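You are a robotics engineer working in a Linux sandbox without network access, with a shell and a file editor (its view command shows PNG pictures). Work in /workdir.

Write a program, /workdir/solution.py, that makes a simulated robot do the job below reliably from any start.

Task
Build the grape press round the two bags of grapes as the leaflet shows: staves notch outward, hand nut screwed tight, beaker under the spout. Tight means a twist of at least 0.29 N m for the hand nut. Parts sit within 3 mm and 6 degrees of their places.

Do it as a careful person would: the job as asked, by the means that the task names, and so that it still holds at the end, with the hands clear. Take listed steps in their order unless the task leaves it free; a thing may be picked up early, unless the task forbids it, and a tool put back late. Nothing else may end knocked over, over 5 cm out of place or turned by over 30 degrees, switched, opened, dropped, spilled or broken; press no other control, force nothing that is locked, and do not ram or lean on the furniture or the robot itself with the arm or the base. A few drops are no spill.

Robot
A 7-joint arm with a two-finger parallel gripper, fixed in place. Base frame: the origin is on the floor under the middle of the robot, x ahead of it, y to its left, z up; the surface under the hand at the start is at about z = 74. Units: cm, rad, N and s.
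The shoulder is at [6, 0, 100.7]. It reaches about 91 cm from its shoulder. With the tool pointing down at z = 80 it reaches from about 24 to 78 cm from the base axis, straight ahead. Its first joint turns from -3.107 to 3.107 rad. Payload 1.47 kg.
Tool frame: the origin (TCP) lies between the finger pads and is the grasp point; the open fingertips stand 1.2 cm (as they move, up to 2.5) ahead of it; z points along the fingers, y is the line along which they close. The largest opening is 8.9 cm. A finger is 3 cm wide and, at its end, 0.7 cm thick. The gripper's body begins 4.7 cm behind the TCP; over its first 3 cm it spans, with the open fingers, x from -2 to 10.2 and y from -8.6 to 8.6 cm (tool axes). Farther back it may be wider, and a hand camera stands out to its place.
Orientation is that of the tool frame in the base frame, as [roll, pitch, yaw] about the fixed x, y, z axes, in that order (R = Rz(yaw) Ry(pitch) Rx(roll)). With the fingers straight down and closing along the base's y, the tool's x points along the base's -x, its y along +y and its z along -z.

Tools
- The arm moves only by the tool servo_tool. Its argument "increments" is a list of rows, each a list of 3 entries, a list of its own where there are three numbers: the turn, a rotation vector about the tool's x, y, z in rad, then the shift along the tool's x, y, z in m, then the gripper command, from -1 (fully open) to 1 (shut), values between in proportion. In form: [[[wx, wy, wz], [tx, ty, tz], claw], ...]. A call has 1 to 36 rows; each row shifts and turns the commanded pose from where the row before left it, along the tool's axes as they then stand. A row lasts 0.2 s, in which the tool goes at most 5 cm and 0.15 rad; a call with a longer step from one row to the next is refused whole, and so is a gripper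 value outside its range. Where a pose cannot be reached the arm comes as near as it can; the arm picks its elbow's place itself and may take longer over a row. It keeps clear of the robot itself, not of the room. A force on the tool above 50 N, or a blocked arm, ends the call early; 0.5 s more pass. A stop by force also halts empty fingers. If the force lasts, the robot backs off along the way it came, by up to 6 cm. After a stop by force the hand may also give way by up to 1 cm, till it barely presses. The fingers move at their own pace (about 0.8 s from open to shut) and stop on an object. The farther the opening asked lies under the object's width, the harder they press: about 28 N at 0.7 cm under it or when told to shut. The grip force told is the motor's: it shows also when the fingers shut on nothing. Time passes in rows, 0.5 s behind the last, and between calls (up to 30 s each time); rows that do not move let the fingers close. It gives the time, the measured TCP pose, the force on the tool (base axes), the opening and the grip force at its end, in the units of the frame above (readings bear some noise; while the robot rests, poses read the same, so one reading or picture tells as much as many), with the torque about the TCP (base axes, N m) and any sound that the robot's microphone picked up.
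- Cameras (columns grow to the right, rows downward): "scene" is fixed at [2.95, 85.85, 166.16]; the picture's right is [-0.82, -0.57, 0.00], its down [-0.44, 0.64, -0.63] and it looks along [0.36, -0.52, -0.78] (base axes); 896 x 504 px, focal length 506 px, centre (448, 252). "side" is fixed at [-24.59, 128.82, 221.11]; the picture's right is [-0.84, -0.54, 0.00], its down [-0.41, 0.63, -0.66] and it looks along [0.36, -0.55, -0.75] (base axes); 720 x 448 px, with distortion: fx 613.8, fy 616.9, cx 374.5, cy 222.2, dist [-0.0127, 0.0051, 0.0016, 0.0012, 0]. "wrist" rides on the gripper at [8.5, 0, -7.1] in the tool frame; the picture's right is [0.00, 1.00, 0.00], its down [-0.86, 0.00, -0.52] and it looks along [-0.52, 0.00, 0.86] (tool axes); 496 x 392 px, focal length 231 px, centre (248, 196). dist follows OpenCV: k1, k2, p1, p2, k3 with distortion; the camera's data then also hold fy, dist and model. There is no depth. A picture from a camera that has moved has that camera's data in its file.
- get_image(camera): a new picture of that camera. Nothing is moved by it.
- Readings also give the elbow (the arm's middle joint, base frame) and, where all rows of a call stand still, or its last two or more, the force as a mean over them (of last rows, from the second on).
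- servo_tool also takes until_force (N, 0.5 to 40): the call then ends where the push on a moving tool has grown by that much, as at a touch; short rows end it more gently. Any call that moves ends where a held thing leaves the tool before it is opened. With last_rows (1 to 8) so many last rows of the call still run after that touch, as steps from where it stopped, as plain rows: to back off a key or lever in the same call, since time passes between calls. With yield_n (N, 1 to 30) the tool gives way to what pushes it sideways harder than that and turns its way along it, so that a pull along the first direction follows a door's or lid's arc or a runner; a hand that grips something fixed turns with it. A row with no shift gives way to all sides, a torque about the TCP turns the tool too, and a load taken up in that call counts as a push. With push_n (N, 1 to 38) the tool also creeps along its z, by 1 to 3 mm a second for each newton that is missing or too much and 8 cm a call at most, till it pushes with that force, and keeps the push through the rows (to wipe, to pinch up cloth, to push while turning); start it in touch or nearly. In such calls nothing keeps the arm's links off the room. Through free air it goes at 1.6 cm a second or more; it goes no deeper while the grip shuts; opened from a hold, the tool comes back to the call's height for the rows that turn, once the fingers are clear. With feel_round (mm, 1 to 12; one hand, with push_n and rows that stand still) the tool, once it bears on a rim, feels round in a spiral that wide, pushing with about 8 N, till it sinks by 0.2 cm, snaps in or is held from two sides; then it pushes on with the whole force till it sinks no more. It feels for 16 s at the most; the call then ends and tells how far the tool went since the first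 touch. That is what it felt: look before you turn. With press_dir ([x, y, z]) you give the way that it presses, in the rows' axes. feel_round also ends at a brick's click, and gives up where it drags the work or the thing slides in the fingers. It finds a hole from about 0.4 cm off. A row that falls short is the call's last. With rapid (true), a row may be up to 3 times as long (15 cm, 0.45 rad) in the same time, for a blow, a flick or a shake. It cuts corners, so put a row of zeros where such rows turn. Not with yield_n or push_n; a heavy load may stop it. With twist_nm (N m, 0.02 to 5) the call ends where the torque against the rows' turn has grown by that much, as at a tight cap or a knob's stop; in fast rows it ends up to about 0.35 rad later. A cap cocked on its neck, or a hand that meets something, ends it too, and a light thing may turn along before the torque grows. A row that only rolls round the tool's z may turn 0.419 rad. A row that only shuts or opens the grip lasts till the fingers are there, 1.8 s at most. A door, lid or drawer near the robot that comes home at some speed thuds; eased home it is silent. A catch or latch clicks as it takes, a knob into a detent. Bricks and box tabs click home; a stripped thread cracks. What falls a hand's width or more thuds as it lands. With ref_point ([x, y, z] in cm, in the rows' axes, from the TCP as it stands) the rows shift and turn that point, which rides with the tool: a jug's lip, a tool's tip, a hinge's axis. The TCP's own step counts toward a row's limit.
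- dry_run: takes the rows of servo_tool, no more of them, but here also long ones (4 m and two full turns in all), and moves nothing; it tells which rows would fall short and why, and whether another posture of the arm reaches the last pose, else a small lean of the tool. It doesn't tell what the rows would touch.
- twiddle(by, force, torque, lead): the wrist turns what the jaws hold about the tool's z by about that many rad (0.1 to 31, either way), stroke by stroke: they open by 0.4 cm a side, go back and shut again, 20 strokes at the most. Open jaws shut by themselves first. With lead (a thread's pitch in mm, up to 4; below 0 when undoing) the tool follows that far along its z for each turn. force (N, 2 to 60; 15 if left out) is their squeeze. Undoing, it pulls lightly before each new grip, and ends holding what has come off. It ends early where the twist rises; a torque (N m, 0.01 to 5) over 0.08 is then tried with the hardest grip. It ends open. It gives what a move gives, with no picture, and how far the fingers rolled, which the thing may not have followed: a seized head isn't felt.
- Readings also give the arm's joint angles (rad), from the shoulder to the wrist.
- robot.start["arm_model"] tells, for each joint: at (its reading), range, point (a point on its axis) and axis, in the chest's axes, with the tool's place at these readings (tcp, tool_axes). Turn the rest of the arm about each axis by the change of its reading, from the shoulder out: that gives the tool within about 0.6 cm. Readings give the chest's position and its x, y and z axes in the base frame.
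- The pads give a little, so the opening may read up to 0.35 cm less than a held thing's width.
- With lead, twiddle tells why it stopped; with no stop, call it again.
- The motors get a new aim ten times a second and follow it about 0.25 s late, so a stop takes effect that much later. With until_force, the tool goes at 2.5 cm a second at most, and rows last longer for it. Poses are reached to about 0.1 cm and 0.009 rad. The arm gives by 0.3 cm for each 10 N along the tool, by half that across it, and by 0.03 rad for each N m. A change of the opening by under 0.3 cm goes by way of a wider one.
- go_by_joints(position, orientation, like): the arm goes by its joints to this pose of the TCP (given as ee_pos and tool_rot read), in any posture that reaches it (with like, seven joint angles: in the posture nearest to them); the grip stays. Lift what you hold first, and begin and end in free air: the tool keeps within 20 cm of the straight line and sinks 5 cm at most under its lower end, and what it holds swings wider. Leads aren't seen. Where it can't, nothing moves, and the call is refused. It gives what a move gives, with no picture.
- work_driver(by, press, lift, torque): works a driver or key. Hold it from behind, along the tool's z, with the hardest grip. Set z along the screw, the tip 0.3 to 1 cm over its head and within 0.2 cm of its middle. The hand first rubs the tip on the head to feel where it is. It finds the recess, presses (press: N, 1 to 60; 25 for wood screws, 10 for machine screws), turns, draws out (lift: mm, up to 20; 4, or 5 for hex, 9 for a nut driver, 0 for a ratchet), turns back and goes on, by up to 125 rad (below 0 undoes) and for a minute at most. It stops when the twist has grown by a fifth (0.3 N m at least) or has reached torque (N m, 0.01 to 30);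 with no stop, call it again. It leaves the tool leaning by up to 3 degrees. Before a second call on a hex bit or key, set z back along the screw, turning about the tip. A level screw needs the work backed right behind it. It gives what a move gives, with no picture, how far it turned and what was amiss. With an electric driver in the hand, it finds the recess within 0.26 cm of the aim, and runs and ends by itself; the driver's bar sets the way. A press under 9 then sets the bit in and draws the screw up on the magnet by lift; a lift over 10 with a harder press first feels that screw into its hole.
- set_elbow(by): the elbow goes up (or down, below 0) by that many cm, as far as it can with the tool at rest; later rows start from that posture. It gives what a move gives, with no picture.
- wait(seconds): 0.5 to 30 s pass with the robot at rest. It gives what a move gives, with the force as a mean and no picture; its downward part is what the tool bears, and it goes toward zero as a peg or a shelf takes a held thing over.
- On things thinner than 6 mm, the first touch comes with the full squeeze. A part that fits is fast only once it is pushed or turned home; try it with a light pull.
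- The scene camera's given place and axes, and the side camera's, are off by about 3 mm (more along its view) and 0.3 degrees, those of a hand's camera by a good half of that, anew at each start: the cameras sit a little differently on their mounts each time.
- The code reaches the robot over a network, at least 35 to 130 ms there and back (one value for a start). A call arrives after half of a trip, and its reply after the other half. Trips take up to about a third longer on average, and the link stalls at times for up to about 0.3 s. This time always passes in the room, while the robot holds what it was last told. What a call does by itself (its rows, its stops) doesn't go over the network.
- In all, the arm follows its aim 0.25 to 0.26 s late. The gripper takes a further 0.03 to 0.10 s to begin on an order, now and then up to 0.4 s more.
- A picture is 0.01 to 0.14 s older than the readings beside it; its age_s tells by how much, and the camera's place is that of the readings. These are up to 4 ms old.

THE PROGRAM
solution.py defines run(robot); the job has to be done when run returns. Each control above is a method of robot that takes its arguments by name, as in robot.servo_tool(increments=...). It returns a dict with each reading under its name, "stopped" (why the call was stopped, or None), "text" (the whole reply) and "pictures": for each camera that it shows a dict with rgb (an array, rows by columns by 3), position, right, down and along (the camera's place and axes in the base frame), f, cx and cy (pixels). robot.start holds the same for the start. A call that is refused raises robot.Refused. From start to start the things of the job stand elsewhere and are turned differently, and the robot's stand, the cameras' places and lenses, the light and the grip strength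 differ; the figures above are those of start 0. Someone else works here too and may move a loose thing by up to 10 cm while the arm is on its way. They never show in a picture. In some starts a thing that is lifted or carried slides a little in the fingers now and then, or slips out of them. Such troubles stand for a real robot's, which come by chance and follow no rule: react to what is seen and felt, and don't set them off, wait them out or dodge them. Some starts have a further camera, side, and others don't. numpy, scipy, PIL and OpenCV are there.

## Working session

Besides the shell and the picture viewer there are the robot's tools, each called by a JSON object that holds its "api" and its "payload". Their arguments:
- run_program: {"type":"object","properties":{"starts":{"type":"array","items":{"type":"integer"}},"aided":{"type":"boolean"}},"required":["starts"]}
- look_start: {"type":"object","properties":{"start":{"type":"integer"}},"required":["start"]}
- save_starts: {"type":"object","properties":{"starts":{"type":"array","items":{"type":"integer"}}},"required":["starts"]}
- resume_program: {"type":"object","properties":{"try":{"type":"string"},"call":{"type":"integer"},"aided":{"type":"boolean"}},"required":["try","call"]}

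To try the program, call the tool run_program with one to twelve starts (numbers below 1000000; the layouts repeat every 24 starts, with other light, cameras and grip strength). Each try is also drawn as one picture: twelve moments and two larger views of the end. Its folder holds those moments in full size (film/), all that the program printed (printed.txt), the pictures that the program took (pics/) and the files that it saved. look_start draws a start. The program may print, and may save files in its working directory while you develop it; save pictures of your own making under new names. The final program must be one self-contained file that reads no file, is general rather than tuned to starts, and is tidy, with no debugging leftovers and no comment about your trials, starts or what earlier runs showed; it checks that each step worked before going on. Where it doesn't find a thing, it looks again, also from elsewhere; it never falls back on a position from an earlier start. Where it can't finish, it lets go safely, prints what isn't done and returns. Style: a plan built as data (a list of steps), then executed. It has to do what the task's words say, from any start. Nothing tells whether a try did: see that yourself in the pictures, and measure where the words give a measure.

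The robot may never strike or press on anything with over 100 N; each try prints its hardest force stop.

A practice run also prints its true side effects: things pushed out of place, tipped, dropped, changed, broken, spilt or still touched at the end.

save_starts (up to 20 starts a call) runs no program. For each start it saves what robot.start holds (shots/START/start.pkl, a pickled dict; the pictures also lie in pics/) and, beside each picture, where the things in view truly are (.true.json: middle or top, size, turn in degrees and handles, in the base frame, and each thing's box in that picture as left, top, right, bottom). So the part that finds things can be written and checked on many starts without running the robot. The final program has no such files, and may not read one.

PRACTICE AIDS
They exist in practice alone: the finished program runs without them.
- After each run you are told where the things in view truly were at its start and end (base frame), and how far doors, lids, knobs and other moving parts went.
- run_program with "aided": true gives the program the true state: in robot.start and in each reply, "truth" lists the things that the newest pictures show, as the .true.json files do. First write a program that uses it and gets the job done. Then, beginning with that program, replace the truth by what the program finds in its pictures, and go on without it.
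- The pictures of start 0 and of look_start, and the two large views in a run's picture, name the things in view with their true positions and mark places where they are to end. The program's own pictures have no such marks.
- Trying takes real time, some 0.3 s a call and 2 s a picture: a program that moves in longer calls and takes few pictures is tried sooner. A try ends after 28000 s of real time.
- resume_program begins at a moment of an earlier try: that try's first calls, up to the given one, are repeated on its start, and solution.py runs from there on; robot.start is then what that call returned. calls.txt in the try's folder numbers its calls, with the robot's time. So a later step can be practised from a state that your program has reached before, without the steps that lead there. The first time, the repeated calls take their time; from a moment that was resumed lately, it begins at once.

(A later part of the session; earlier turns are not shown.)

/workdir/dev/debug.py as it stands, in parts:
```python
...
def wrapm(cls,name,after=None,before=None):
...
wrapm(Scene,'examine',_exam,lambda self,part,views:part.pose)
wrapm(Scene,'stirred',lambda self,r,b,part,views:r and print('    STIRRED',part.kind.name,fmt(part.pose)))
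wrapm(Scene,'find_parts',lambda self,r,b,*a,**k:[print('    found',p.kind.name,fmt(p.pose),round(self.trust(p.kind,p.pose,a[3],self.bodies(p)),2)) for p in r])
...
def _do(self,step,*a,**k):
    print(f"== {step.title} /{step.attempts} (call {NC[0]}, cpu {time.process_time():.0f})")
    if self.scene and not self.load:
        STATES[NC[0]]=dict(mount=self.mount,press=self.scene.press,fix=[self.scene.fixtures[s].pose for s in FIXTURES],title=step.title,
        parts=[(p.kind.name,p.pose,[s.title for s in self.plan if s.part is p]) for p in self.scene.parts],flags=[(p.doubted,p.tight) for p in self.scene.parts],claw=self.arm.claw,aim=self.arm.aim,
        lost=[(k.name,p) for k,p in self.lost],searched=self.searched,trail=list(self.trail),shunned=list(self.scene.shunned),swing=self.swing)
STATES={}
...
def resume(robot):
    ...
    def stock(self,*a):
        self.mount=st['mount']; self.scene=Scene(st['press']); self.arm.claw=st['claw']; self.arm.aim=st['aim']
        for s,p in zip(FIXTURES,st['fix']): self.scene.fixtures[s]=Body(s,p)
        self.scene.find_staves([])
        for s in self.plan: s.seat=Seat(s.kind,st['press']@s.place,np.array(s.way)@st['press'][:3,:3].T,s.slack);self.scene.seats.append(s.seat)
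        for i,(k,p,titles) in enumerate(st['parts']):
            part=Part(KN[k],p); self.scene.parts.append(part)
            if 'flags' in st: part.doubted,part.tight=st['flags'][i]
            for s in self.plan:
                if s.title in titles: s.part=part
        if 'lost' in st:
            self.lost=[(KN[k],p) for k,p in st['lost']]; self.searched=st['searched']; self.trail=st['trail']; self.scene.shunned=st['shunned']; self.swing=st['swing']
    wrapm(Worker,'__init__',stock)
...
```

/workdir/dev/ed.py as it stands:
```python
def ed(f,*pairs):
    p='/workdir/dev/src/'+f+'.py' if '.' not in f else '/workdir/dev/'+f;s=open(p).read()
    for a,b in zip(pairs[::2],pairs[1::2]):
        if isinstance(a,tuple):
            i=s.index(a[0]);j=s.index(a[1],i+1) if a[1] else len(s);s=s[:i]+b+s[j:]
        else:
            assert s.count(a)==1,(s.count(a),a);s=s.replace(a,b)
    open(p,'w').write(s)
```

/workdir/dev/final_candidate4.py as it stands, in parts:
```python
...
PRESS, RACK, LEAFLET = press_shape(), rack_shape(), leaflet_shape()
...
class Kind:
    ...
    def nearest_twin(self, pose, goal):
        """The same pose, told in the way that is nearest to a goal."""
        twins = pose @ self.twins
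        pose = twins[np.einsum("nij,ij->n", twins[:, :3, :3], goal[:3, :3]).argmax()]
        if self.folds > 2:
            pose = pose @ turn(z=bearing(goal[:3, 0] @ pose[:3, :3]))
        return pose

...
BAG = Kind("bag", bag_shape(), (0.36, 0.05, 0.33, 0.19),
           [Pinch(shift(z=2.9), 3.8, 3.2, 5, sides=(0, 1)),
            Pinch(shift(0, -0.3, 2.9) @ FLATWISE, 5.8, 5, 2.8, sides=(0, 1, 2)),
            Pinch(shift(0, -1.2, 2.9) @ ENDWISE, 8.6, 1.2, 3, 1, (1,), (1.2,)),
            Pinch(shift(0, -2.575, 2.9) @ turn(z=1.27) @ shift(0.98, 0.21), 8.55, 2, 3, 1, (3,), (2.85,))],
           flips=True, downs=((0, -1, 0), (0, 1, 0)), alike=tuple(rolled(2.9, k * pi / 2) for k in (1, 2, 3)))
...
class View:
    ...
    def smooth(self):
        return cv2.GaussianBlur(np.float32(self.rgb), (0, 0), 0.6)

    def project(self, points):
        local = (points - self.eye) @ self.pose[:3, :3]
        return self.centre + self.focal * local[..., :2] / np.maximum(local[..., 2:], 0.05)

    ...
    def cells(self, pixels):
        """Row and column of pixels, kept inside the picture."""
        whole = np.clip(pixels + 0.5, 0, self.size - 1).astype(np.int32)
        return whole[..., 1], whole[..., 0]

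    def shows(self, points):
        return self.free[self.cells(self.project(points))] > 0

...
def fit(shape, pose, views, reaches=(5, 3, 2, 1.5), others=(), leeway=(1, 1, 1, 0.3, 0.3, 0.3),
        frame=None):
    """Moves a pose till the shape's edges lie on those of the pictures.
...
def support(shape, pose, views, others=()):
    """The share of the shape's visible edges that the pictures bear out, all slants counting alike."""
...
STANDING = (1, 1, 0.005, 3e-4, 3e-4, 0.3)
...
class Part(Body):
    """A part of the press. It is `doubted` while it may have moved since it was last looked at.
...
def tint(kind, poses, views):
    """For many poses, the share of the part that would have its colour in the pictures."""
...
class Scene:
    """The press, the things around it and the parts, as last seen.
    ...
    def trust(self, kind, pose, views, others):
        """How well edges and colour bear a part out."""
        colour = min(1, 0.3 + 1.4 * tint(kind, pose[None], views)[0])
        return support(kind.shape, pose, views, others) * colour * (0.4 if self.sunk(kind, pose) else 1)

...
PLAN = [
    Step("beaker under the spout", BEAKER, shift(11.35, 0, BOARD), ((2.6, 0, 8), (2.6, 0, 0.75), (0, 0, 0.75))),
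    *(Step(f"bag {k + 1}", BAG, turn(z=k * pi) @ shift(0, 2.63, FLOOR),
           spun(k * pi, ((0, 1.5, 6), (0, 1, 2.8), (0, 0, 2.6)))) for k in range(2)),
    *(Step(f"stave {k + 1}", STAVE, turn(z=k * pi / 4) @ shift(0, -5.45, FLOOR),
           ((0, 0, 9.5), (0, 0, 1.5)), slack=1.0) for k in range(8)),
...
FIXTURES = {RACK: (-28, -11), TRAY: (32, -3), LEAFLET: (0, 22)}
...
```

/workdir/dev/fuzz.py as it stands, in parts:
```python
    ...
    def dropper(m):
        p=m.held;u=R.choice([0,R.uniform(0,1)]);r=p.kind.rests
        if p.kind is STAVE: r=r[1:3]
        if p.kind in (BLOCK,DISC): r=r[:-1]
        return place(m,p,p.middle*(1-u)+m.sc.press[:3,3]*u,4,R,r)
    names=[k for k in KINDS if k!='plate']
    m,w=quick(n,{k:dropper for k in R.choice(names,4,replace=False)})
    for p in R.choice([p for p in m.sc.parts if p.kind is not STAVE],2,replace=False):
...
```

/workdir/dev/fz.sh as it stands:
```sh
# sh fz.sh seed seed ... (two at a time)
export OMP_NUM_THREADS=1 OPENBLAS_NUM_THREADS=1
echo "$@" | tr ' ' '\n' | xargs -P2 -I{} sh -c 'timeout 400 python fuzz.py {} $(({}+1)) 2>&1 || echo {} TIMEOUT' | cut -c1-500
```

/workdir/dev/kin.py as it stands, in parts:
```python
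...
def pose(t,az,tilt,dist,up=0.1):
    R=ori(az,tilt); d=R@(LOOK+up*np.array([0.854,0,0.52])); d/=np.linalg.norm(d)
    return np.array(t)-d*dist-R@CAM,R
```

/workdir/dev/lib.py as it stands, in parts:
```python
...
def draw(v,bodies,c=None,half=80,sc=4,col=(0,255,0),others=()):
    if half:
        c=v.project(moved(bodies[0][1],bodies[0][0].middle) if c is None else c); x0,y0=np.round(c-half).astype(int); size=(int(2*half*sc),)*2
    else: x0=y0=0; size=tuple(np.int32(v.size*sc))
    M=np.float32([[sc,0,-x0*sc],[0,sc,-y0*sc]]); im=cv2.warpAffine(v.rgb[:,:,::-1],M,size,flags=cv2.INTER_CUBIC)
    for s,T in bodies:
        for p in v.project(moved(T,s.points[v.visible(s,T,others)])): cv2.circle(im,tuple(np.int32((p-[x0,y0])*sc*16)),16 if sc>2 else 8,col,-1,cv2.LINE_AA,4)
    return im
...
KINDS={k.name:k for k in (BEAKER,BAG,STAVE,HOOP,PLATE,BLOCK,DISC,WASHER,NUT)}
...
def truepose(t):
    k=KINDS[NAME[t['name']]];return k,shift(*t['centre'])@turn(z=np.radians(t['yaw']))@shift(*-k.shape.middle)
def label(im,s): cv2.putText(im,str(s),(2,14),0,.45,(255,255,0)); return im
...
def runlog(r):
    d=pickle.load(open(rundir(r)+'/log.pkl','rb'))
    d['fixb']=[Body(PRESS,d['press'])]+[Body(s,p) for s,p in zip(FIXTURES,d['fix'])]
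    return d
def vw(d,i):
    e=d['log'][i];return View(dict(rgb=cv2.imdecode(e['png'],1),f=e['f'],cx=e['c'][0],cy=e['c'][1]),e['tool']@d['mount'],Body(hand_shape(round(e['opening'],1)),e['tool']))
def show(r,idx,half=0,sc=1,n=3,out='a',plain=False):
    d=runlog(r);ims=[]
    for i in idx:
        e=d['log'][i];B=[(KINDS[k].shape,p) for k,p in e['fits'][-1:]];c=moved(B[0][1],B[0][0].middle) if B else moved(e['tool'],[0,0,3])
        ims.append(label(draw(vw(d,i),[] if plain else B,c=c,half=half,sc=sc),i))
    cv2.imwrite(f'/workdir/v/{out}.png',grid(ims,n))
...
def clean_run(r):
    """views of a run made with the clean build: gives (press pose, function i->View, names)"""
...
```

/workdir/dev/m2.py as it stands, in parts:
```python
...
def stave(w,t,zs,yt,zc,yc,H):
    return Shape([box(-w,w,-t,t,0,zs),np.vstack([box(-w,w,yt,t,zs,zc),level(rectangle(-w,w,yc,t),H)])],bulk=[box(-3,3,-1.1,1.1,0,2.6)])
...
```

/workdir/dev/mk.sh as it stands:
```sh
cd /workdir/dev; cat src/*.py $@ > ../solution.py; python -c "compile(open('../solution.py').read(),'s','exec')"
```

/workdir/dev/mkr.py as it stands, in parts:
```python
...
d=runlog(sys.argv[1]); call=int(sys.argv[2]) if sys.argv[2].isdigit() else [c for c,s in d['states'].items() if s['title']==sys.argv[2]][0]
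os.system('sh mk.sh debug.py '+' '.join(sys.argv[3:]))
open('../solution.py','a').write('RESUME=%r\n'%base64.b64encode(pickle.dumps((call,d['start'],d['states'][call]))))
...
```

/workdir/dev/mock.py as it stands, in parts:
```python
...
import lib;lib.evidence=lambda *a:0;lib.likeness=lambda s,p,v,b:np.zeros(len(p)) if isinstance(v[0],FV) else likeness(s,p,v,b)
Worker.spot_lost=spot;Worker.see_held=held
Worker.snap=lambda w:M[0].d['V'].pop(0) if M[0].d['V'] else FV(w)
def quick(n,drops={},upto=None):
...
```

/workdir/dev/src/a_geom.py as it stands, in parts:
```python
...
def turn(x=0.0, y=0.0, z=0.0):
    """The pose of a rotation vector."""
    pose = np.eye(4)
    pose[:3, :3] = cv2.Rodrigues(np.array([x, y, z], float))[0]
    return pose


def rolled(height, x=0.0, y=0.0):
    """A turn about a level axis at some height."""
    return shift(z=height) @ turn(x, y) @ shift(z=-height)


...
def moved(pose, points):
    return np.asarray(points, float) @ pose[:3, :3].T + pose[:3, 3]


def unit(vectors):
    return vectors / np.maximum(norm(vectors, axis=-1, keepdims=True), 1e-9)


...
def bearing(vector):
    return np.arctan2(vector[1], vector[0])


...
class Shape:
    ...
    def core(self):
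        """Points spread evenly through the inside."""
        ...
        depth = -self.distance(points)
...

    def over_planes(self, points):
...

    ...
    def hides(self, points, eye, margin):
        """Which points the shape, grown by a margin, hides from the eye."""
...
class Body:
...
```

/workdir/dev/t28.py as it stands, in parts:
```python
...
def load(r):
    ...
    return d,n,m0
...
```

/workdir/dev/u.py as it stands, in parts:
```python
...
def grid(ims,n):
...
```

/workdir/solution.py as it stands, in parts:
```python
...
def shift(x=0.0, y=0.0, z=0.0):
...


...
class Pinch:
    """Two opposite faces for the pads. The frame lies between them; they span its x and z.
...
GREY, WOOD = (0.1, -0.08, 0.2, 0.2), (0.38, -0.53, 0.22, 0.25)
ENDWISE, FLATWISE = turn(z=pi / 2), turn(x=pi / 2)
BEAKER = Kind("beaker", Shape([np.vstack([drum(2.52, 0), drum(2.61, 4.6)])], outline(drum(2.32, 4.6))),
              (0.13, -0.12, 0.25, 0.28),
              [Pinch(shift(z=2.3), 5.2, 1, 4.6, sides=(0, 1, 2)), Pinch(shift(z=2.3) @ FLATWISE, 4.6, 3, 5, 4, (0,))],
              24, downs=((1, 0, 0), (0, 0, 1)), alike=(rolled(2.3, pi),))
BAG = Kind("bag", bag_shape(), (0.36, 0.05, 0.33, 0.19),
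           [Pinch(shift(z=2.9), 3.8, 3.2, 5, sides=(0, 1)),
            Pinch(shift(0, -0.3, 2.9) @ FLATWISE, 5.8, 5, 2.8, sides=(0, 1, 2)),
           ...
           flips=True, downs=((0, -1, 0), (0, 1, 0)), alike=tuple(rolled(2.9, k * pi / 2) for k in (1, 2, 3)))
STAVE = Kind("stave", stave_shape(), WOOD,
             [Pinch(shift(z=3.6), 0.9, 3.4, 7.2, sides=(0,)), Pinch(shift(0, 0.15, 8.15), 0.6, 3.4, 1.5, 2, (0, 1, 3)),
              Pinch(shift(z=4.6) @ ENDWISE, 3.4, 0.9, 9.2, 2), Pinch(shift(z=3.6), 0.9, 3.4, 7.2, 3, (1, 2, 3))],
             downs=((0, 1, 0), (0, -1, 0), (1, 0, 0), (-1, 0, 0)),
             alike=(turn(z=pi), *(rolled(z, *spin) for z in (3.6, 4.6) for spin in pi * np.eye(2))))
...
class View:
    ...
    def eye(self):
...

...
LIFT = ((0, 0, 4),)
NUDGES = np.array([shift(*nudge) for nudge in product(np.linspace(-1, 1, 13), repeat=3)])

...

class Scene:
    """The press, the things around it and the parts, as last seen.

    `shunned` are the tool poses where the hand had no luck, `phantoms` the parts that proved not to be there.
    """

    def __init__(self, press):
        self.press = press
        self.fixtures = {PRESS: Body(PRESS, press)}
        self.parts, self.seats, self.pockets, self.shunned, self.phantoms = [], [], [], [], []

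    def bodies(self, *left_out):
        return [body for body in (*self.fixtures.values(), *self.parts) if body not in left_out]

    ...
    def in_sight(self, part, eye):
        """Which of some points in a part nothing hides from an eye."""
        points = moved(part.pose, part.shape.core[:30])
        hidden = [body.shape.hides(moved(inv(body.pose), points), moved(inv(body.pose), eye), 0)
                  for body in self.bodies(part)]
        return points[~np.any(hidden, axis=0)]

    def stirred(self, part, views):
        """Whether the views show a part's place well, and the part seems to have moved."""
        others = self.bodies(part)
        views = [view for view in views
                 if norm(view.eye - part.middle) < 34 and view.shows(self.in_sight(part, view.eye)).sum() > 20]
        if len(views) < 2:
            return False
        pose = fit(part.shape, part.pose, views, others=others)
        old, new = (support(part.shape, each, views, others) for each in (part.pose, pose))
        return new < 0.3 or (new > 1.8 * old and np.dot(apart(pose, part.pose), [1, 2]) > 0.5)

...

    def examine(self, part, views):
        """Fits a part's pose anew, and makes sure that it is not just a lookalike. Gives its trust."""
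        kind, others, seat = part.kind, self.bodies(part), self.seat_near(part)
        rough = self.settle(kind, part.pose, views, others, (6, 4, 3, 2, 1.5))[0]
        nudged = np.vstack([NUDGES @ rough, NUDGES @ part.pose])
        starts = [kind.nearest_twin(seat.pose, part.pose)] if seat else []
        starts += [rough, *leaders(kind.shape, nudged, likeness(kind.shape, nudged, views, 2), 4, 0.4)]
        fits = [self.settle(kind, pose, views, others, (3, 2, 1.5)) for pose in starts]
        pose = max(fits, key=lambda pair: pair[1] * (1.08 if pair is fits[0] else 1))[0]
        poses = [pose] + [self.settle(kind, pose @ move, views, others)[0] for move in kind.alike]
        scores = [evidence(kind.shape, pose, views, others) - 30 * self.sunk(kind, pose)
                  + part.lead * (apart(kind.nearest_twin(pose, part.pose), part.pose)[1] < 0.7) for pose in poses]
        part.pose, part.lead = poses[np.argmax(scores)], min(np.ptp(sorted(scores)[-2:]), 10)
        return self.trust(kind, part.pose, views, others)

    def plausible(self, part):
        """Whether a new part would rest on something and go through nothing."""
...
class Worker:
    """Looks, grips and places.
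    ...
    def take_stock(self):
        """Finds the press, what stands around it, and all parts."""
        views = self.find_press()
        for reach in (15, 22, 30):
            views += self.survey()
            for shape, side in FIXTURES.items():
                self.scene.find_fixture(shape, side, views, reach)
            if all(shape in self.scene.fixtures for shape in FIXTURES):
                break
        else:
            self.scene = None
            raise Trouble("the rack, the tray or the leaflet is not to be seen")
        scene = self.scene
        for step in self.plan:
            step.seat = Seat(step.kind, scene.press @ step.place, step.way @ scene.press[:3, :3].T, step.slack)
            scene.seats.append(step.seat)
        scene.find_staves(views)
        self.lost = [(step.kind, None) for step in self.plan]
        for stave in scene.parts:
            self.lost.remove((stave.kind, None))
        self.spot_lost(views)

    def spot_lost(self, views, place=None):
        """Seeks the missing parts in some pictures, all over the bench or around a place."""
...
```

View /workdir/v/a.png

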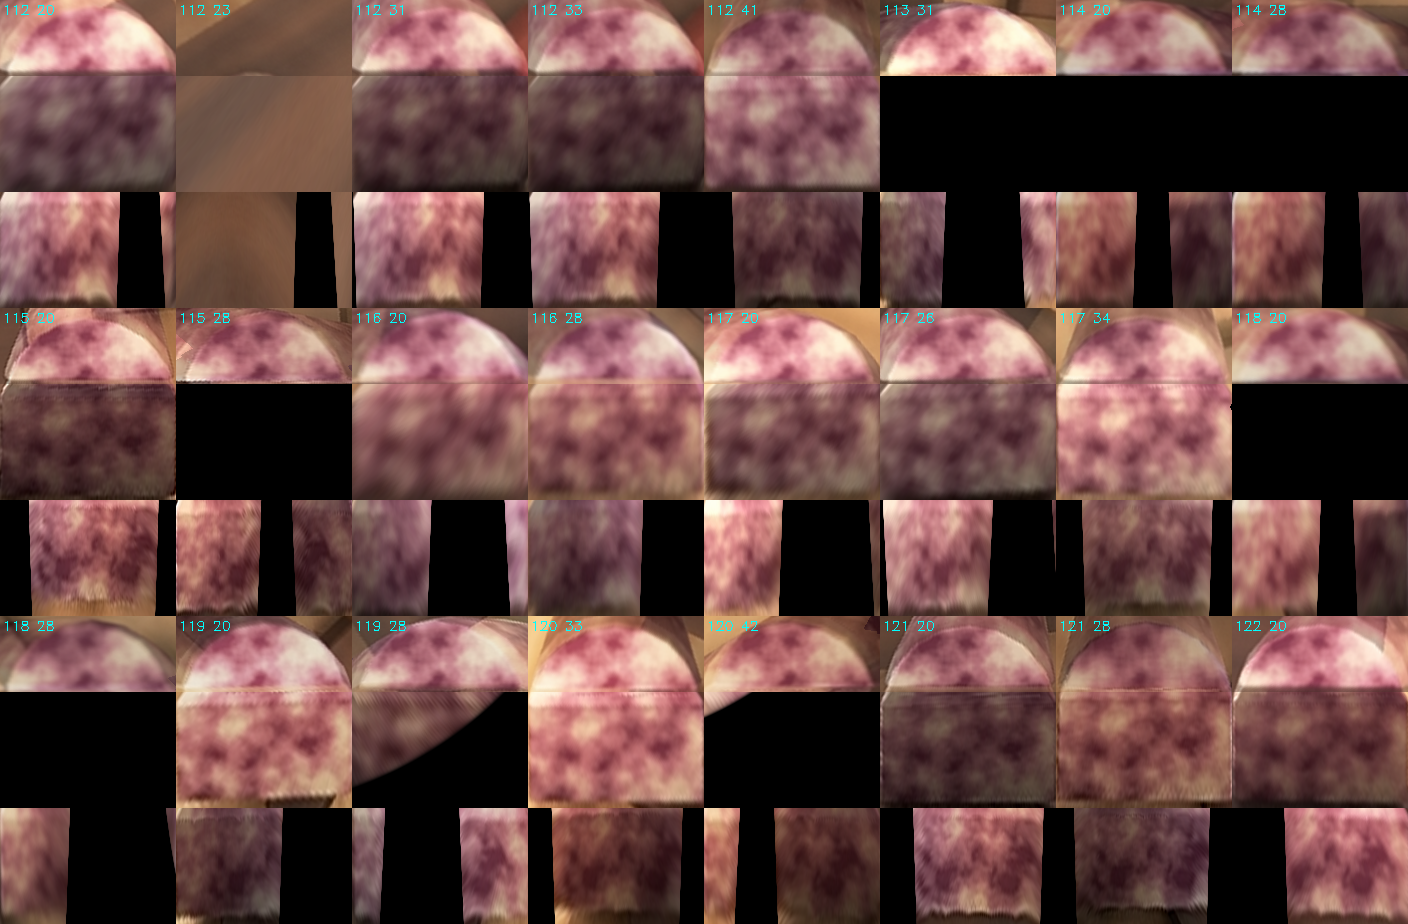

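```bash
cd /workdir/dev; grep -n "SIGHTS *=" -B3 -A3 src/*.py; grep -n "^def leaders" -A14 src/d_search.py;  grep -n "^def rolled" -A4 src/*.py; grep -n "^def faces_of" -A8 src/a_geom.py; sed -n 1,25p src/a_geom.py; cat > t48.py <<'E'
from lib import *
B=pickle.load(open('/tmp/bags.pkl','rb'))
S=BAG.shape
pts=S.core[:900];o=S.over_planes(pts);N=S.planes[o.argmax(1),:3];SK=pts-N*o.max(1)[:,None]
print(len(S.core),[(np.abs(N[:,2])>.9).mean(),(N[:,1]<-.9).mean()])
FL=rolled(2.9,y=pi)
def raw(P,views,others):
    W=moved(P,SK);out=[]
    for v in views:
        w=np.maximum((unit(v.eye-W)*(N@P[:3,:3].T)).sum(1),0)*v.shows(W)
        w=w*~np.any([b.shape.hides(moved(inv(b.pose),W),moved(inv(b.pose),v.eye),0) for b in others],axis=0)
        out.append((v.smooth()[v.cells(v.project(W))],w,norm(v.eye-W.mean(0))))
    return out
D={}
for b in B:
    r=b['r'];fx=[Body(PRESS,b['press'])]+[Body(s,p) for s,p in zip(FIXTURES,b['fix'])]
    if r not in D:
        d=runlog(r);D[r]=dict(ins=[],sv=None)
        k=next(i for i,e in enumerate(d['log']) if e['parts'])
        if k>=11:
            V=[vw(d,i) for i in range(k)];ps=[Part(KINDS[n],p) for n,p in d['log'][k]['parts']]
            D[r]['sv']=[raw(BAG.nearest_twin(p.pose,turn(z=bearing(p.pose[:,1])-pi/2)),V,fx+[q for q in ps if q is not p]) for p in ps if p.kind is BAG and abs(p.pose[2,2])>.8]
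    V=[vw(b,k) for k in (0,1)];ot=fx+[Part(KINDS[n],p) for n,p in b['others']]
    P=b['P'] if b['P'][2,2]>=0 else b['P']@FL
    sc=Scene(b['press'])
    D[r]['ins'].append(dict(i=b['i'],P=P,trust=sc.trust(BAG,P,V,ot),a=raw(P,V,ot),b=raw(P@FL,V,ot)))
pickle.dump((SK,N,D),open('/tmp/bagraw.pkl','wb'))
E
export OMP_NUM_THREADS=1 OPENBLAS_NUM_THREADS=1; time python t48.py
```

```text
src/a_geom.py-19-
src/a_geom.py-20-# ---------------------------------------------------------------- poses and solids
src/a_geom.py-21-
src/a_geom.py:22:SIGHTS = np.array([[np.cos(up) * np.cos(a), np.cos(up) * np.sin(a), np.sin(up)]
src/a_geom.py-23-                   for up in np.radians(np.arange(-80, 81, 20))
src/a_geom.py-24-                   for a in np.linspace(0, 2 * pi, round(4 + 14 * np.cos(up)), endpoint=False) + 0.1])
src/a_geom.py-25-
49:def leaders(shape, poses, scores, count, spacing):
50-    """The best poses that differ from each other."""
51-    order = np.argsort(-scores)[:3000]
52-    marks = poses[order, :3, :3] @ np.array([shape.low, shape.high]).T + poses[order, :3, 3:]
53-    marks, chosen = marks.reshape(-1, 6), []
54-    while len(order) and len(chosen) < count:
55-        chosen.append(order[0])
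56-        far = norm(marks - marks[0], axis=1) > spacing
57-        order, marks = order[far], marks[far]
58-    return poses[chosen]
59-
60-
61-def search(shape, poses, views, count=6, blur=5, stray=(0.5, 0.5, 0.4, 0.1, 0.1, 0.1)):
62-    """Picks the likeliest of some rough poses and betters each by trying others around it."""
63-    random = np.random.default_rng(0)
src/a_geom.py:40:def rolled(height, x=0.0, y=0.0):
src/a_geom.py-41-    """A turn about a level axis at some height."""
src/a_geom.py-42-    return shift(z=height) @ turn(x, y) @ shift(z=-height)
src/a_geom.py-43-
src/a_geom.py-44-
105:def faces_of(corners):
106-    """The planes of the convex hull, as outward normal and offset."""
107-    planes = ConvexHull(corners).equations
108-    same = np.abs(planes[:, None] - planes).max(axis=2) < 1e-4
109-    return planes[~np.tril(same, -1).any(axis=1)]
110-
111-
112-def edges_of(corners):
113-    """The hull's edges, each as its two ends and the normals of its two faces."""
"""Builds the grape press round the two bags of grapes, in the order of the leaflet.

Every part has a small solid model. Its pose is found by laying the model's edges over
pictures from the hand camera: before it is gripped, while it is held and after it is placed.
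Units are cm, rad, N and s; a pose is a 4 x 4 matrix in the robot's base frame.
"""
from copy import copy
from dataclasses import dataclass
from functools import cache, cached_property
from itertools import islice, product, takewhile

import cv2
import numpy as np
from numpy import pi
from numpy.linalg import inv, norm
from scipy.sparse.csgraph import dijkstra
from scipy.spatial import ConvexHull, KDTree
from scipy.spatial.transform import Rotation

# ---------------------------------------------------------------- poses and solids

SIGHTS = np.array([[np.cos(up) * np.cos(a), np.cos(up) * np.sin(a), np.sin(up)]
                   for up in np.radians(np.arange(-80, 81, 20))
                   for a in np.linspace(0, 2 * pi, round(4 + 14 * np.cos(up)), endpoint=False) + 0.1])

3423 [np.float64(0.21666666666666667), np.float64(0.35)]
real	0m32.977s
user	0m31.660s
sys	0m0.883s
```

```bash
cd /workdir/dev; cat > t49.py <<'E'
import pickle,numpy as np,sys
from numpy.linalg import norm
np.set_printoptions(precision=2,suppress=True,linewidth=200)
SK,N,D=pickle.load(open('/tmp/bagraw.pkl','rb'))
def setup(sig=1.2,feat='g',clip=.2,nw=3,c0=.2):
    F=np.c_[SK,nw*N];K=np.exp(-((F[:,None]-F)**2).sum(2)/2/sig**2)
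    def obs(raws):
        s=np.zeros(len(SK));ws=np.zeros(len(SK))
        for rgb,w,d in raws:
            w=np.maximum(w-c0,0);L=np.log(rgb+8)
            t={'g':L[:,1],'h':2*L[:,1]-L[:,0]-L[:,2],'m':2*L[:,1]-.6*(L[:,0]+L[:,2])}[feat]
            s+=w*np.tanh((t-K@(w*t)/(K@w+1e-9))/clip);ws+=w
        return s/(ws+.2)
    return obs
def cor(a,b): return a@b/np.sqrt((a*a)@(b*b)+1)
obs=setup();G=0
for r,d in D.items():
    e=d['ins'][0]
    if d['sv'] and e['P'][2,2]>.95 and e['trust']>.4: G=G+obs(e['a'])
G/=np.abs(G).max()
for r,d in D.items():
    for e in d['ins']: e['g']=cor(G,obs(e['a'])),cor(G,obs(e['b']))
print('global');print([(r[-3:],e['i'],round(e['P'][2,2],1),np.round(e['g'],1).tolist()) for r,d in D.items() for e in d['ins'] if e['trust']>.32 and e['g'][0]-e['g'][1]<4].__repr__().replace('np.float64',''))
for kw in [{},dict(feat='h'),dict(feat='m'),dict(sig=.8),dict(sig=.6),dict(sig=2),dict(clip=.1),dict(feat='m',sig=.8),dict(feat='m',sig=.8,clip=.1),dict(feat='h',sig=.8,clip=.1)]:
    obs=setup(**kw);M=[]
    for r,d in D.items():
        if not d['sv']: continue
        T=obs(sum(d['sv'],[]))
        for e in d['ins']:
            if e['trust']>.32 and max(e['g'])>5:
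                c=np.array([cor(T,obs(e[k])) for k in 'ab']);c=c if e['g'][0]>e['g'][1] else c[::-1];M.append((c[0]-c[1],*c,e['P'][2,2],e['P'][2,3]))
    M=np.array(M);print(kw,len(M),'margin',np.sort(M[:,0])[:6],np.median(M[:,0]).round(1),'true',np.sort(M[:,1])[:3],'false',np.sort(M[:,2])[-3:],'lying',np.sort(M[M[:,3]<.7,0])[:4])
E
export OMP_NUM_THREADS=1 OPENBLAS_NUM_THREADS=1; time python t49.py
```

```text
global
[('t69', 34, (1.0), [10.6, 7.2]), ('119', 38, (0.2), [2.3, 13.1]), ('119', 40, (0.2), [2.2, 12.8]), ('119', 46, (1.0), [3.2, 2.7])]
{} 282 margin [4.14 4.47 4.5  4.51 4.65 4.77] 11.0 true [6.86 6.93 7.02] false [ 9.98 10.32 10.56] lying [ 5.22  5.75 10.32 10.66]
{'feat': 'h'} 282 margin [4.03 4.41 4.44 4.54 4.59 4.61] 8.7 true [6.89 6.9  7.06] false [ 9.75  9.86 10.21] lying [4.03 4.44 8.87 8.89]
{'feat': 'm'} 282 margin [3.93 4.32 4.5  4.52 4.61 4.79] 10.9 true [7.39 7.43 7.57] false [10.75 10.91 11.18] lying [ 5.1   5.83 10.37 10.6 ]
{'sig': 0.8} 282 margin [4.19 4.34 4.77 4.83 4.98 5.05] 10.4 true [5.43 5.56 5.67] false [8.75 8.99 9.19] lying [ 5.13  5.82  9.89 10.02]
{'sig': 0.6} 282 margin [4.06 4.3  4.33 4.41 4.52 4.63] 9.1 true [4.24 4.36 4.42] false [7.73 7.89 7.99] lying [5.14 5.73 9.09 9.15]
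{'sig': 2} 282 margin [4.17 4.23 4.39 4.4  4.45 4.59] 10.9 true [7.03 7.35 7.53] false [11.03 11.03 11.22] lying [ 5.67  5.72 10.12 10.14]
{'clip': 0.1} 282 margin [5.29 5.41 5.47 5.63 5.66 5.88] 12.0 true [7.66 7.7  7.71] false [10.43 10.65 10.96] lying [ 6.46  7.07 11.28 11.31]
{'feat': 'm', 'sig': 0.8} 282 margin [4.36 4.44 4.54 5.05 5.13 5.3 ] 10.4 true [6.14 6.24 6.47] false [9.35 9.38 9.59] lying [ 5.13  5.93 10.13 10.23]
{'feat': 'm', 'sig': 0.8, 'clip': 0.1} 282 margin [5.31 5.64 5.65 5.69 6.35 6.49] 11.8 true [6.97 7.07 7.21] false [9.51 9.62 9.79] lying [ 6.35  7.62 11.42 11.66]
{'feat': 'h', 'sig': 0.8, 'clip': 0.1} 282 margin [4.93 5.08 5.17 5.4  5.44 5.55] 9.4 true [6.59 6.66 6.97] false [8.97 9.04 9.57] lying [ 5.17  5.94 10.39 10.49]
real	0m6.039s
user	0m5.836s
sys	0m0.183s
```

```bash
cd /workdir/dev; cat > t50.py <<'E'
from lib import *
import json
ims=[]
for r in ('041_start204','041_start211','037_start180','035_start141'):
    P,view,names=clean_run(r)
    best=[]
    for i in range(20,75):
        v=view(i);c=moved(P,[0,0,13]);u=v.project(c)
        if norm(v.eye-c)<24 and abs(u[0]-248)<150 and 60<u[1]<230:
            t=[tint(BAG,(P@s.place)[None],[v])[0] for s in PLAN[1:3]];sp=[support(BAG.shape,P@s.place,[v]) for s in PLAN[1:3]]
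            if min(t)>.6: best.append((min(sp),i))
    for _,i in sorted(best)[-2:]:
        ims.append(label(draw(view(i),[],c=moved(P,[0,0,12]),half=85,sc=2.5),r[-3:]+' %d'%i))
d=runlog('033_start119')
for i in (39,40,45,46):
    Pb=d['log'][i]['fits'][-1][1];ims.append(label(draw(vw(d,i),[(BAG.shape,Pb)],half=85,sc=2.5),i))
cv2.imwrite('/workdir/v/a.png',grid(ims,4))
E
export OMP_NUM_THREADS=1 OPENBLAS_NUM_THREADS=1; time python t50.py
```

```text
real	0m27.254s
user	0m27.006s
sys	0m0.188s
```

View /workdir/v/a.png

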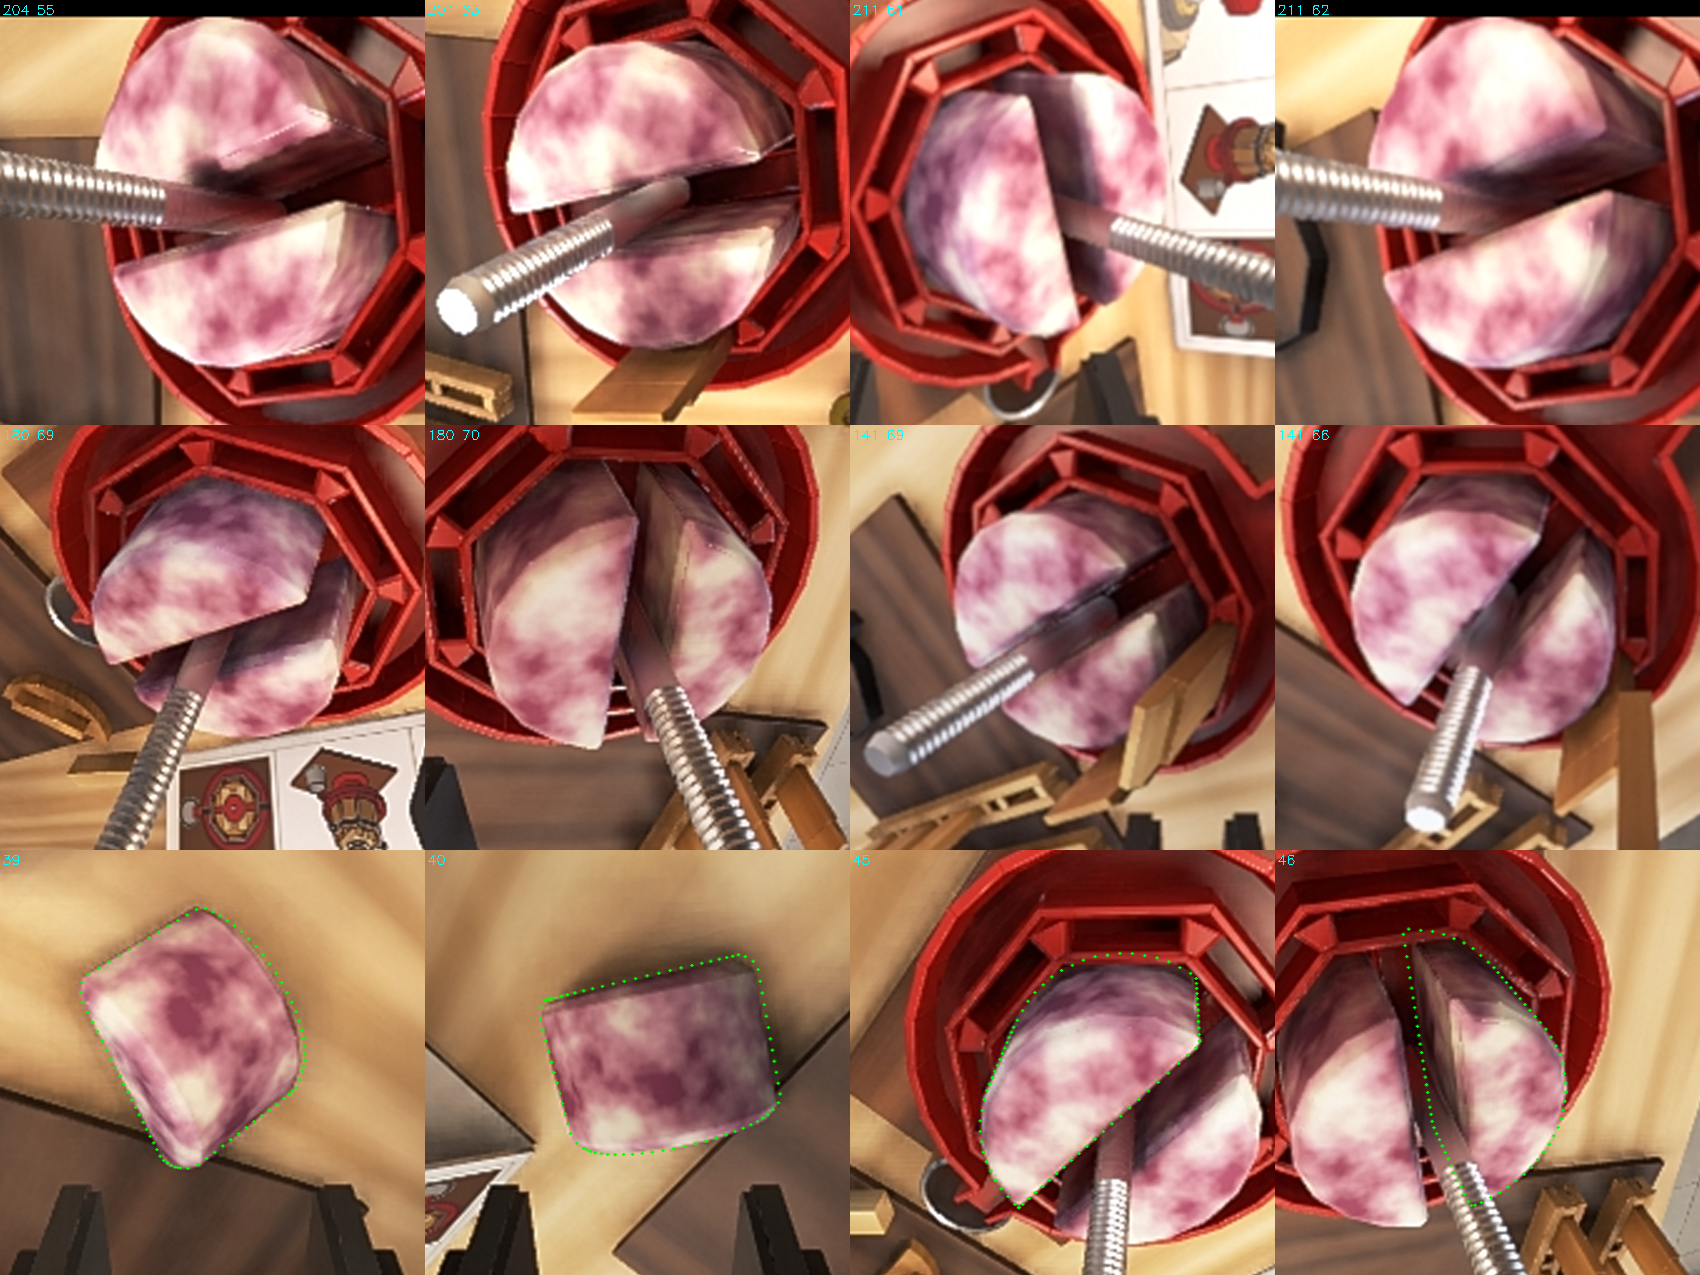

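```bash
cd /workdir/dev; cat > t51.py <<'E'
from lib import *
import json
src=open('t48.py').read();exec(src[src.index('S=BAG'):src.index('D={}')])
SK,N,D=pickle.load(open('/tmp/bagraw.pkl','rb'))
for r,k,pairs in (('041_start204',0,[(54,55),(62,63)]),('041_start211',1,[(61,62),(69,70)]),('037_start180',1,[(69,70)]),('035_start141',0,[(65,66)])):
    P,view,names=clean_run(r);n=int(r[-3:])%24;V=[view(i) for i in range(11)];fx=[Body(PRESS,P)]
    th={tuple(t['centre']):t for f in glob.glob(f'/workdir/shots/{n}/pics/*.true.json') for t in json.load(open(f))['things'] if t['name'].startswith('bag') and t['tilt']<20}
    D[r]=dict(sv=[raw(fit(S,truepose(t)[1],V,others=fx),V,fx) for t in th.values()],ins=[])
    for pr in pairs:
        V=[view(i) for i in pr];bags=[Body(S,fit(S,P@s.place,V,(2,1.5),fx+[Body(S,P@o.place)],STANDING)) for s,o in ((PLAN[1],PLAN[2]),(PLAN[2],PLAN[1]))]
        for j in (0,1):
            D[r]['ins'].append(dict(i=(pr[1],j),P=bags[j].pose,trust=.5,a=raw(bags[j].pose,V,fx+[bags[1-j]]),b=raw(bags[j].pose@FL,V,fx+[bags[1-j]])))
pickle.dump((SK,N,D),open('/tmp/bagraw2.pkl','wb'))
E
cat > t52.py <<'E'
import pickle,numpy as np,sys
np.set_printoptions(precision=1,suppress=True,linewidth=200)
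SK,N,D=pickle.load(open('/tmp/bagraw2.pkl','rb'))
def setup(sig=1.0,clip=.1,nw=3,c0=.2,e=.2):
    F=np.c_[SK,nw*N];K=np.exp(-((F[:,None]-F)**2).sum(2)/2/sig**2)
    def obs(raws):
        s=np.zeros(len(SK));ws=np.zeros(len(SK))
        for rgb,w,d in raws:
            w=np.maximum(w-c0,0);t=np.log(rgb[:,1]+8)
            s+=w*np.tanh((t-K@(w*t)/(K@w+1e-9))/clip);ws+=w
        return s/(ws+e),ws/(ws+e)
    return obs
for kw in [{},dict(sig=.7)]:
  obs=setup(**kw)
  for k in (.4,.5,.6):
    M=[]
    for r,d in D.items():
        if not d['sv']: continue
        T=obs(sum(d['sv'],[]))[0]
        for e in d['ins']:
            if e['trust']>.32:
                c=[T@(b-k*w*T) for b,w in (obs(e[x]) for x in 'ab')];M.append((round(c[0]-c[1]),r[-3:],e['i'],round(float(e['P'][2,2]),1)))
    M.sort(key=lambda m:m[0]);print(kw,k,M[:16],M[len(M)//2][0])
E
export OMP_NUM_THREADS=1 OPENBLAS_NUM_THREADS=1; python t51.py; python t52.py
```

```text
3423 [np.float64(0.21666666666666667), np.float64(0.35)]
{} 0.4 [(-122, '119', 38, 0.2), (-119, '119', 40, 0.2), (-27, '180', (70, 1), 1.0), (-24, '119', 46, 1.0), (-18, '211', (62, 1), 1.0), (-16, '211', (70, 1), 1.0), (-10, '204', (55, 0), 1.0), (0, '141', (66, 0), 1.0), (1, '204', (63, 0), 1.0), (18, '141', (66, 1), 1.0), (19, '211', (70, 0), 1.0), (23, '116', 62, 1.0), (24, 't48', 34, 1.0), (24, '211', (62, 0), 1.0), (25, '165', 32, 1.0), (25, '165', 38, 1.0)] 60
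{} 0.5 [(-123, '119', 38, 0.2), (-120, '119', 40, 0.2), (-30, '180', (70, 1), 1.0), (-29, '119', 46, 1.0), (-20, '211', (62, 1), 1.0), (-18, '211', (70, 1), 1.0), (-13, '204', (55, 0), 1.0), (-2, '141', (66, 0), 1.0), (-1, '204', (63, 0), 1.0), (15, '141', (66, 1), 1.0), (16, '211', (70, 0), 1.0), (20, 't48', 34, 1.0), (20, '116', 62, 1.0), (21, 't48', 26, 1.0), (21, '211', (62, 0), 1.0), (23, '165', 32, 1.0)] 57
{} 0.6 [(-123, '119', 38, 0.2), (-120, '119', 40, 0.2), (-35, '119', 46, 1.0), (-33, '180', (70, 1), 1.0), (-23, '211', (62, 1), 1.0), (-21, '211', (70, 1), 1.0), (-16, '204', (55, 0), 1.0), (-5, '141', (66, 0), 1.0), (-4, '204', (63, 0), 1.0), (12, '141', (66, 1), 1.0), (14, '211', (70, 0), 1.0), (16, 't48', 34, 1.0), (17, 't48', 26, 1.0), (18, '116', 62, 1.0), (19, '211', (62, 0), 1.0), (20, 't54', 26, 1.0)] 54
{'sig': 0.7} 0.4 [(-112, '119', 38, 0.2), (-108, '119', 40, 0.2), (-29, '180', (70, 1), 1.0), (-21, '119', 46, 1.0), (-16, '211', (62, 1), 1.0), (-16, '211', (70, 1), 1.0), (-11, '204', (55, 0), 1.0), (-1, '204', (63, 0), 1.0), (-1, '141', (66, 0), 1.0), (13, '141', (66, 1), 1.0), (15, '165', 44, 1.0), (16, '165', 32, 1.0), (17, '165', 38, 1.0), (17, '211', (70, 0), 1.0), (19, 't48', 26, 1.0), (19, 't48', 34, 1.0)] 50
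{'sig': 0.7} 0.5 [(-112, '119', 38, 0.2), (-108, '119', 40, 0.2), (-31, '180', (70, 1), 1.0), (-25, '119', 46, 1.0), (-18, '211', (62, 1), 1.0), (-18, '211', (70, 1), 1.0), (-13, '204', (55, 0), 1.0), (-4, '204', (63, 0), 1.0), (-3, '141', (66, 0), 1.0), (10, '141', (66, 1), 1.0), (14, '165', 44, 1.0), (14, '211', (70, 0), 1.0), (15, '165', 32, 1.0), (15, '165', 38, 1.0), (16, 't48', 26, 1.0), (16, 't48', 34, 1.0)] 47
{'sig': 0.7} 0.6 [(-112, '119', 38, 0.2), (-108, '119', 40, 0.2), (-34, '180', (70, 1), 1.0), (-29, '119', 46, 1.0), (-20, '211', (62, 1), 1.0), (-20, '211', (70, 1), 1.0), (-16, '204', (55, 0), 1.0), (-6, '204', (63, 0), 1.0), (-5, '141', (66, 0), 1.0), (8, '141', (66, 1), 1.0), (12, '211', (70, 0), 1.0), (13, 't48', 26, 1.0), (13, 't48', 34, 1.0), (13, '165', 44, 1.0), (14, '116', 62, 1.0), (14, '165', 32, 1.0)] 44
```

```bash
cd /workdir/dev; rm -rf src_old10; cp -r src src_old10; python - <<'E'
from ed import ed
ed('bb_kinds',
'ENDWISE, FLATWISE = turn(z=pi / 2), turn(x=pi / 2)\n','ENDWISE, FLATWISE = turn(z=pi / 2), turn(x=pi / 2)\n# A bag has the same shape on either end. Only its mottling tells which one is up.\nBAG_ENDS = np.array([np.eye(4), rolled(2.9, y=pi)])\n',
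('           [Pinch(shift(z=2.9), 3.8, 3.2, 5, sides=(0, 1)),','STAVE = Kind'),
'''           [Pinch(shift(z=2.9), 3.8, 3.2, 5), Pinch(shift(0, -0.3, 2.9) @ FLATWISE, 5.8, 5, 2.8),
            Pinch(shift(0, -1.2, 2.9) @ ENDWISE, 8.6, 1.2, 3, 1, (1,), (1.2,)),
            *(Pinch(end @ shift(0, -2.575, 2.9) @ turn(z=1.27) @ shift(0.98, 0.21), 8.55, 2, 3, 1, (3,), (2.85,))
              for end in BAG_ENDS)],
           downs=((0, -1, 0), (0, 1, 0), (0, 0, 1)), alike=tuple(rolled(2.9, k * pi / 2) for k in (1, 2, 3)))
''')
ed('dd_scene',
'''class Scene:
''','''def hidden(points, eye, others):
    """Which points some bodies hide from an eye."""
    return np.any([body.shape.hides(moved(inv(body.pose), points), moved(inv(body.pose), eye), 0)
                   for body in others], axis=0)


def mottling(pose, views, others):
    """For points all over a bag, how much paler they are than their surroundings and how well they show."""
    depths = BAG.shape.over_planes(BAG.shape.core[:SKIN_POINTS])
    normals = BAG.shape.planes[depths.argmax(axis=1), :3] @ pose[:3, :3].T
    points = moved(pose, BAG.shape.core[:SKIN_POINTS]) - normals * depths.max(axis=1, keepdims=True)
    near = np.exp(-0.5 * squareform(pdist(np.c_[points, 3 * normals])) ** 2)
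    pale, shown = np.zeros((2, SKIN_POINTS))
    for view in views:
        facing = np.sum(unit(view.eye - points) * normals, axis=1)
        weights = np.maximum(facing - 0.2, 0) * (view.shows(points) & ~hidden(points, view.eye, others))
        tone = np.log(view.smooth()[view.cells(view.project(points))][:, 1] + 8)
        pale += weights * np.tanh(10 * (tone - near @ (weights * tone) / (near @ weights + 1e-9)))
        shown += weights
    return np.array([pale, shown]) / (shown + 0.2)


class Scene:
''',
'''NUDGES = ''','''SKIN_POINTS = 900
NUDGES = ''',
'''proved not to be there.
''','''proved not to be there.
    `pattern` is the mottling of an upright bag.
''',
'''= [], [], [], [], []
''','''= [], [], [], [], []
        self.pattern = np.zeros(SKIN_POINTS)
''',
('''        hidden = [body.shape.hides(moved(inv(body.pose), points), moved(inv(body.pose), eye), 0)
                  for body in self.bodies(part)]''','''
    def stirred'''),'''        return points[~hidden(points, eye, self.bodies(part))]
''',
'''    def examine(self, part, views):
''','''    def learn_pattern(self, views):
        """Notes the mottling of the bags that stand upright."""
        bags = [part for part in self.parts if part.kind is BAG and part.pose[2, 2] > 0.8]
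        if bags:
            pale, shown = sum(mottling(bag.pose, views, self.bodies(bag)) for bag in bags)
            self.pattern = pale / np.maximum(shown, 1)

    def pattern_match(self, pose, views, others):
        """How well its mottling bears out a bag's pose. In doubt it is upright."""
        pale, shown = mottling(pose, views, others)
        return self.pattern @ (pale - shown * self.pattern / 2) + 3 * pose[2, 2]

    def examine(self, part, views):
''',
'''min(np.ptp(sorted(scores)[-2:]), 10)
''','''min(np.ptp(sorted(scores)[-2:]), 10)
        if kind is BAG:
            part.pose = max(part.pose @ BAG_ENDS, key=lambda pose: self.pattern_match(pose, views, others))
''')
ed('a_geom','from scipy.spatial.transform','from scipy.spatial.distance import pdist, squareform\nfrom scipy.spatial.transform')
ed('g_job','''            self.lost.remove((stave.kind, None))
        self.spot_lost(views)
''','''            self.lost.remove((stave.kind, None))
        self.spot_lost(views)
        scene.learn_pattern(views)
''')
ed('mock.py','Worker.spot_lost=spot;','Scene.learn_pattern=lambda *a:0;Scene.pattern_match=lambda *a:0;Worker.spot_lost=spot;')
ed('debug.py',"swing=self.swing)","swing=self.swing,pattern=self.scene.pattern)","self.swing=st['swing']","self.swing=st['swing']; self.scene.pattern=st.get('pattern',self.scene.pattern)",
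"wrapm(Scene,'stirred'","wrapm(Scene,'pattern_match',lambda self,r,b,pose,*a:print('    pattern up %.1f: %.0f'%(pose[2,2],r)))\nwrapm(Scene,'stirred'")
ed('fuzz.py',"    m,w=quick(n,{k:dropper for k in R.choice(names,4,replace=False)})","    m,w=quick(n,{k:dropper for k in (['bag'] if os.environ.get('BAG') else R.choice(names,4,replace=False))})\n    if os.environ.get('BAG'):\n        del w.plan[3:];pk=w.pick;w.pick=lambda p,*a:(NOTE.append('DRAGno pick '+p.kind.name),pk(p,*a))",
"        if p.kind is STAVE: r=r[1:3]","        if p.kind is STAVE: r=r[1:3]\n        if os.environ.get('BAG'): r=r[1:]")
E
sh mk.sh; awk 'length>120' ../solution.py | wc -l; BAG=1 sh fz.sh $(seq 300 323) | sed 's/DRAGno //g'; ls *.py | tr '\n' ' '
```

```text
0
301 37 ok 89 cpu 19 MB 199 pick beaker pick bagx3 
300 36 ok 131 cpu 31 MB 202 pick half plate pick beaker pick bagx4 
302 38 ok 110 cpu 31 MB 198 pick beaker pick bagx4 
303 39 ok 126 cpu 39 MB 199 pick beaker pick bagx5 
304 40 ok 111 cpu 29 MB 197 pick beaker pick bagx4 
305 41 ok 119 cpu 21 MB 218 pick bagx4 pick beaker 
306 42 ok 105 cpu 26 MB 196 pick beaker pick bagx4 
308 44 ok 131 cpu 29 MB 193 pick beaker pick bagx5 
309 45 ok 131 cpu 71 MB 194 pick beaker pick bagx5 
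310 46 ok 111 cpu 24 MB 197 pick beaker pick bagx4 
307 43 ok 204 cpu 163 MB 199 pick beaker pick bagx13 {'bag 1: the fingers missed the bag': 8}
311 47 ok 129 cpu 34 MB 194 pick beaker pick bagx5 
312 24 ok 88 cpu 15 MB 199 pick beaker pick bagx3 
313 25 ok 89 cpu 15 MB 199 pick beaker pick bagx3 
314 26 ok 152 cpu 33 MB 199 pick block pick beaker pick bagx5 
315 27 ok 128 cpu 27 MB 199 pick beaker pick bagx5 
316 28 ok 108 cpu 19 MB 197 pick beaker pick bagx4 
317 29 ok 112 cpu 21 MB 199 pick beaker pick bagx4 
318 30 ok 131 cpu 29 MB 198 pick beaker pick bagx5 
319 31 ok 131 cpu 39 MB 211 pick beaker pick bagx4 DRAG bag 
320 32 ok 110 cpu 20 MB 199 pick beaker pick bagx4 
321 33 ok 117 cpu 21 MB 202 pick bagx4 pick beaker 
322 34 ok 132 cpu 23 MB 203 pick block pick beaker pick bagx4 
323 35 ok 125 cpu 34 MB 195 pick beaker pick bagx5 
bags.py collect.py debug.py drop.py ed.py ends.py ev.py ex1.py ex_base.py final_candidate.py final_candidate2.py final_candidate3.py final_candidate4.py fuzz.py kin.py lib.py looktest.py m1.py m2.py m3.py masttest.py meas.py mkr.py mock.py reseat.py t1.py t10.py t11.py t12.py t13.py t14.py t15.py t16.py t17.py t18.py t19.py t2.py t20.py t21.py t22.py t23.py t24.py t25.py t26.py t27.py t28.py t29.py t3.py t30.py t31.py t32.py t33.py t34.py t35.py t36.py t37.py t38.py t39.py t4.py t40.py t41.py t42.py t43.py t44.py t45.py t46.py t47.py t48.py t49.py t5.py t50.py t51.py t52.py t6.py t7.py t8.py t9.py torque.py tumble.py u.py x_drag.py x_hand.py 
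```

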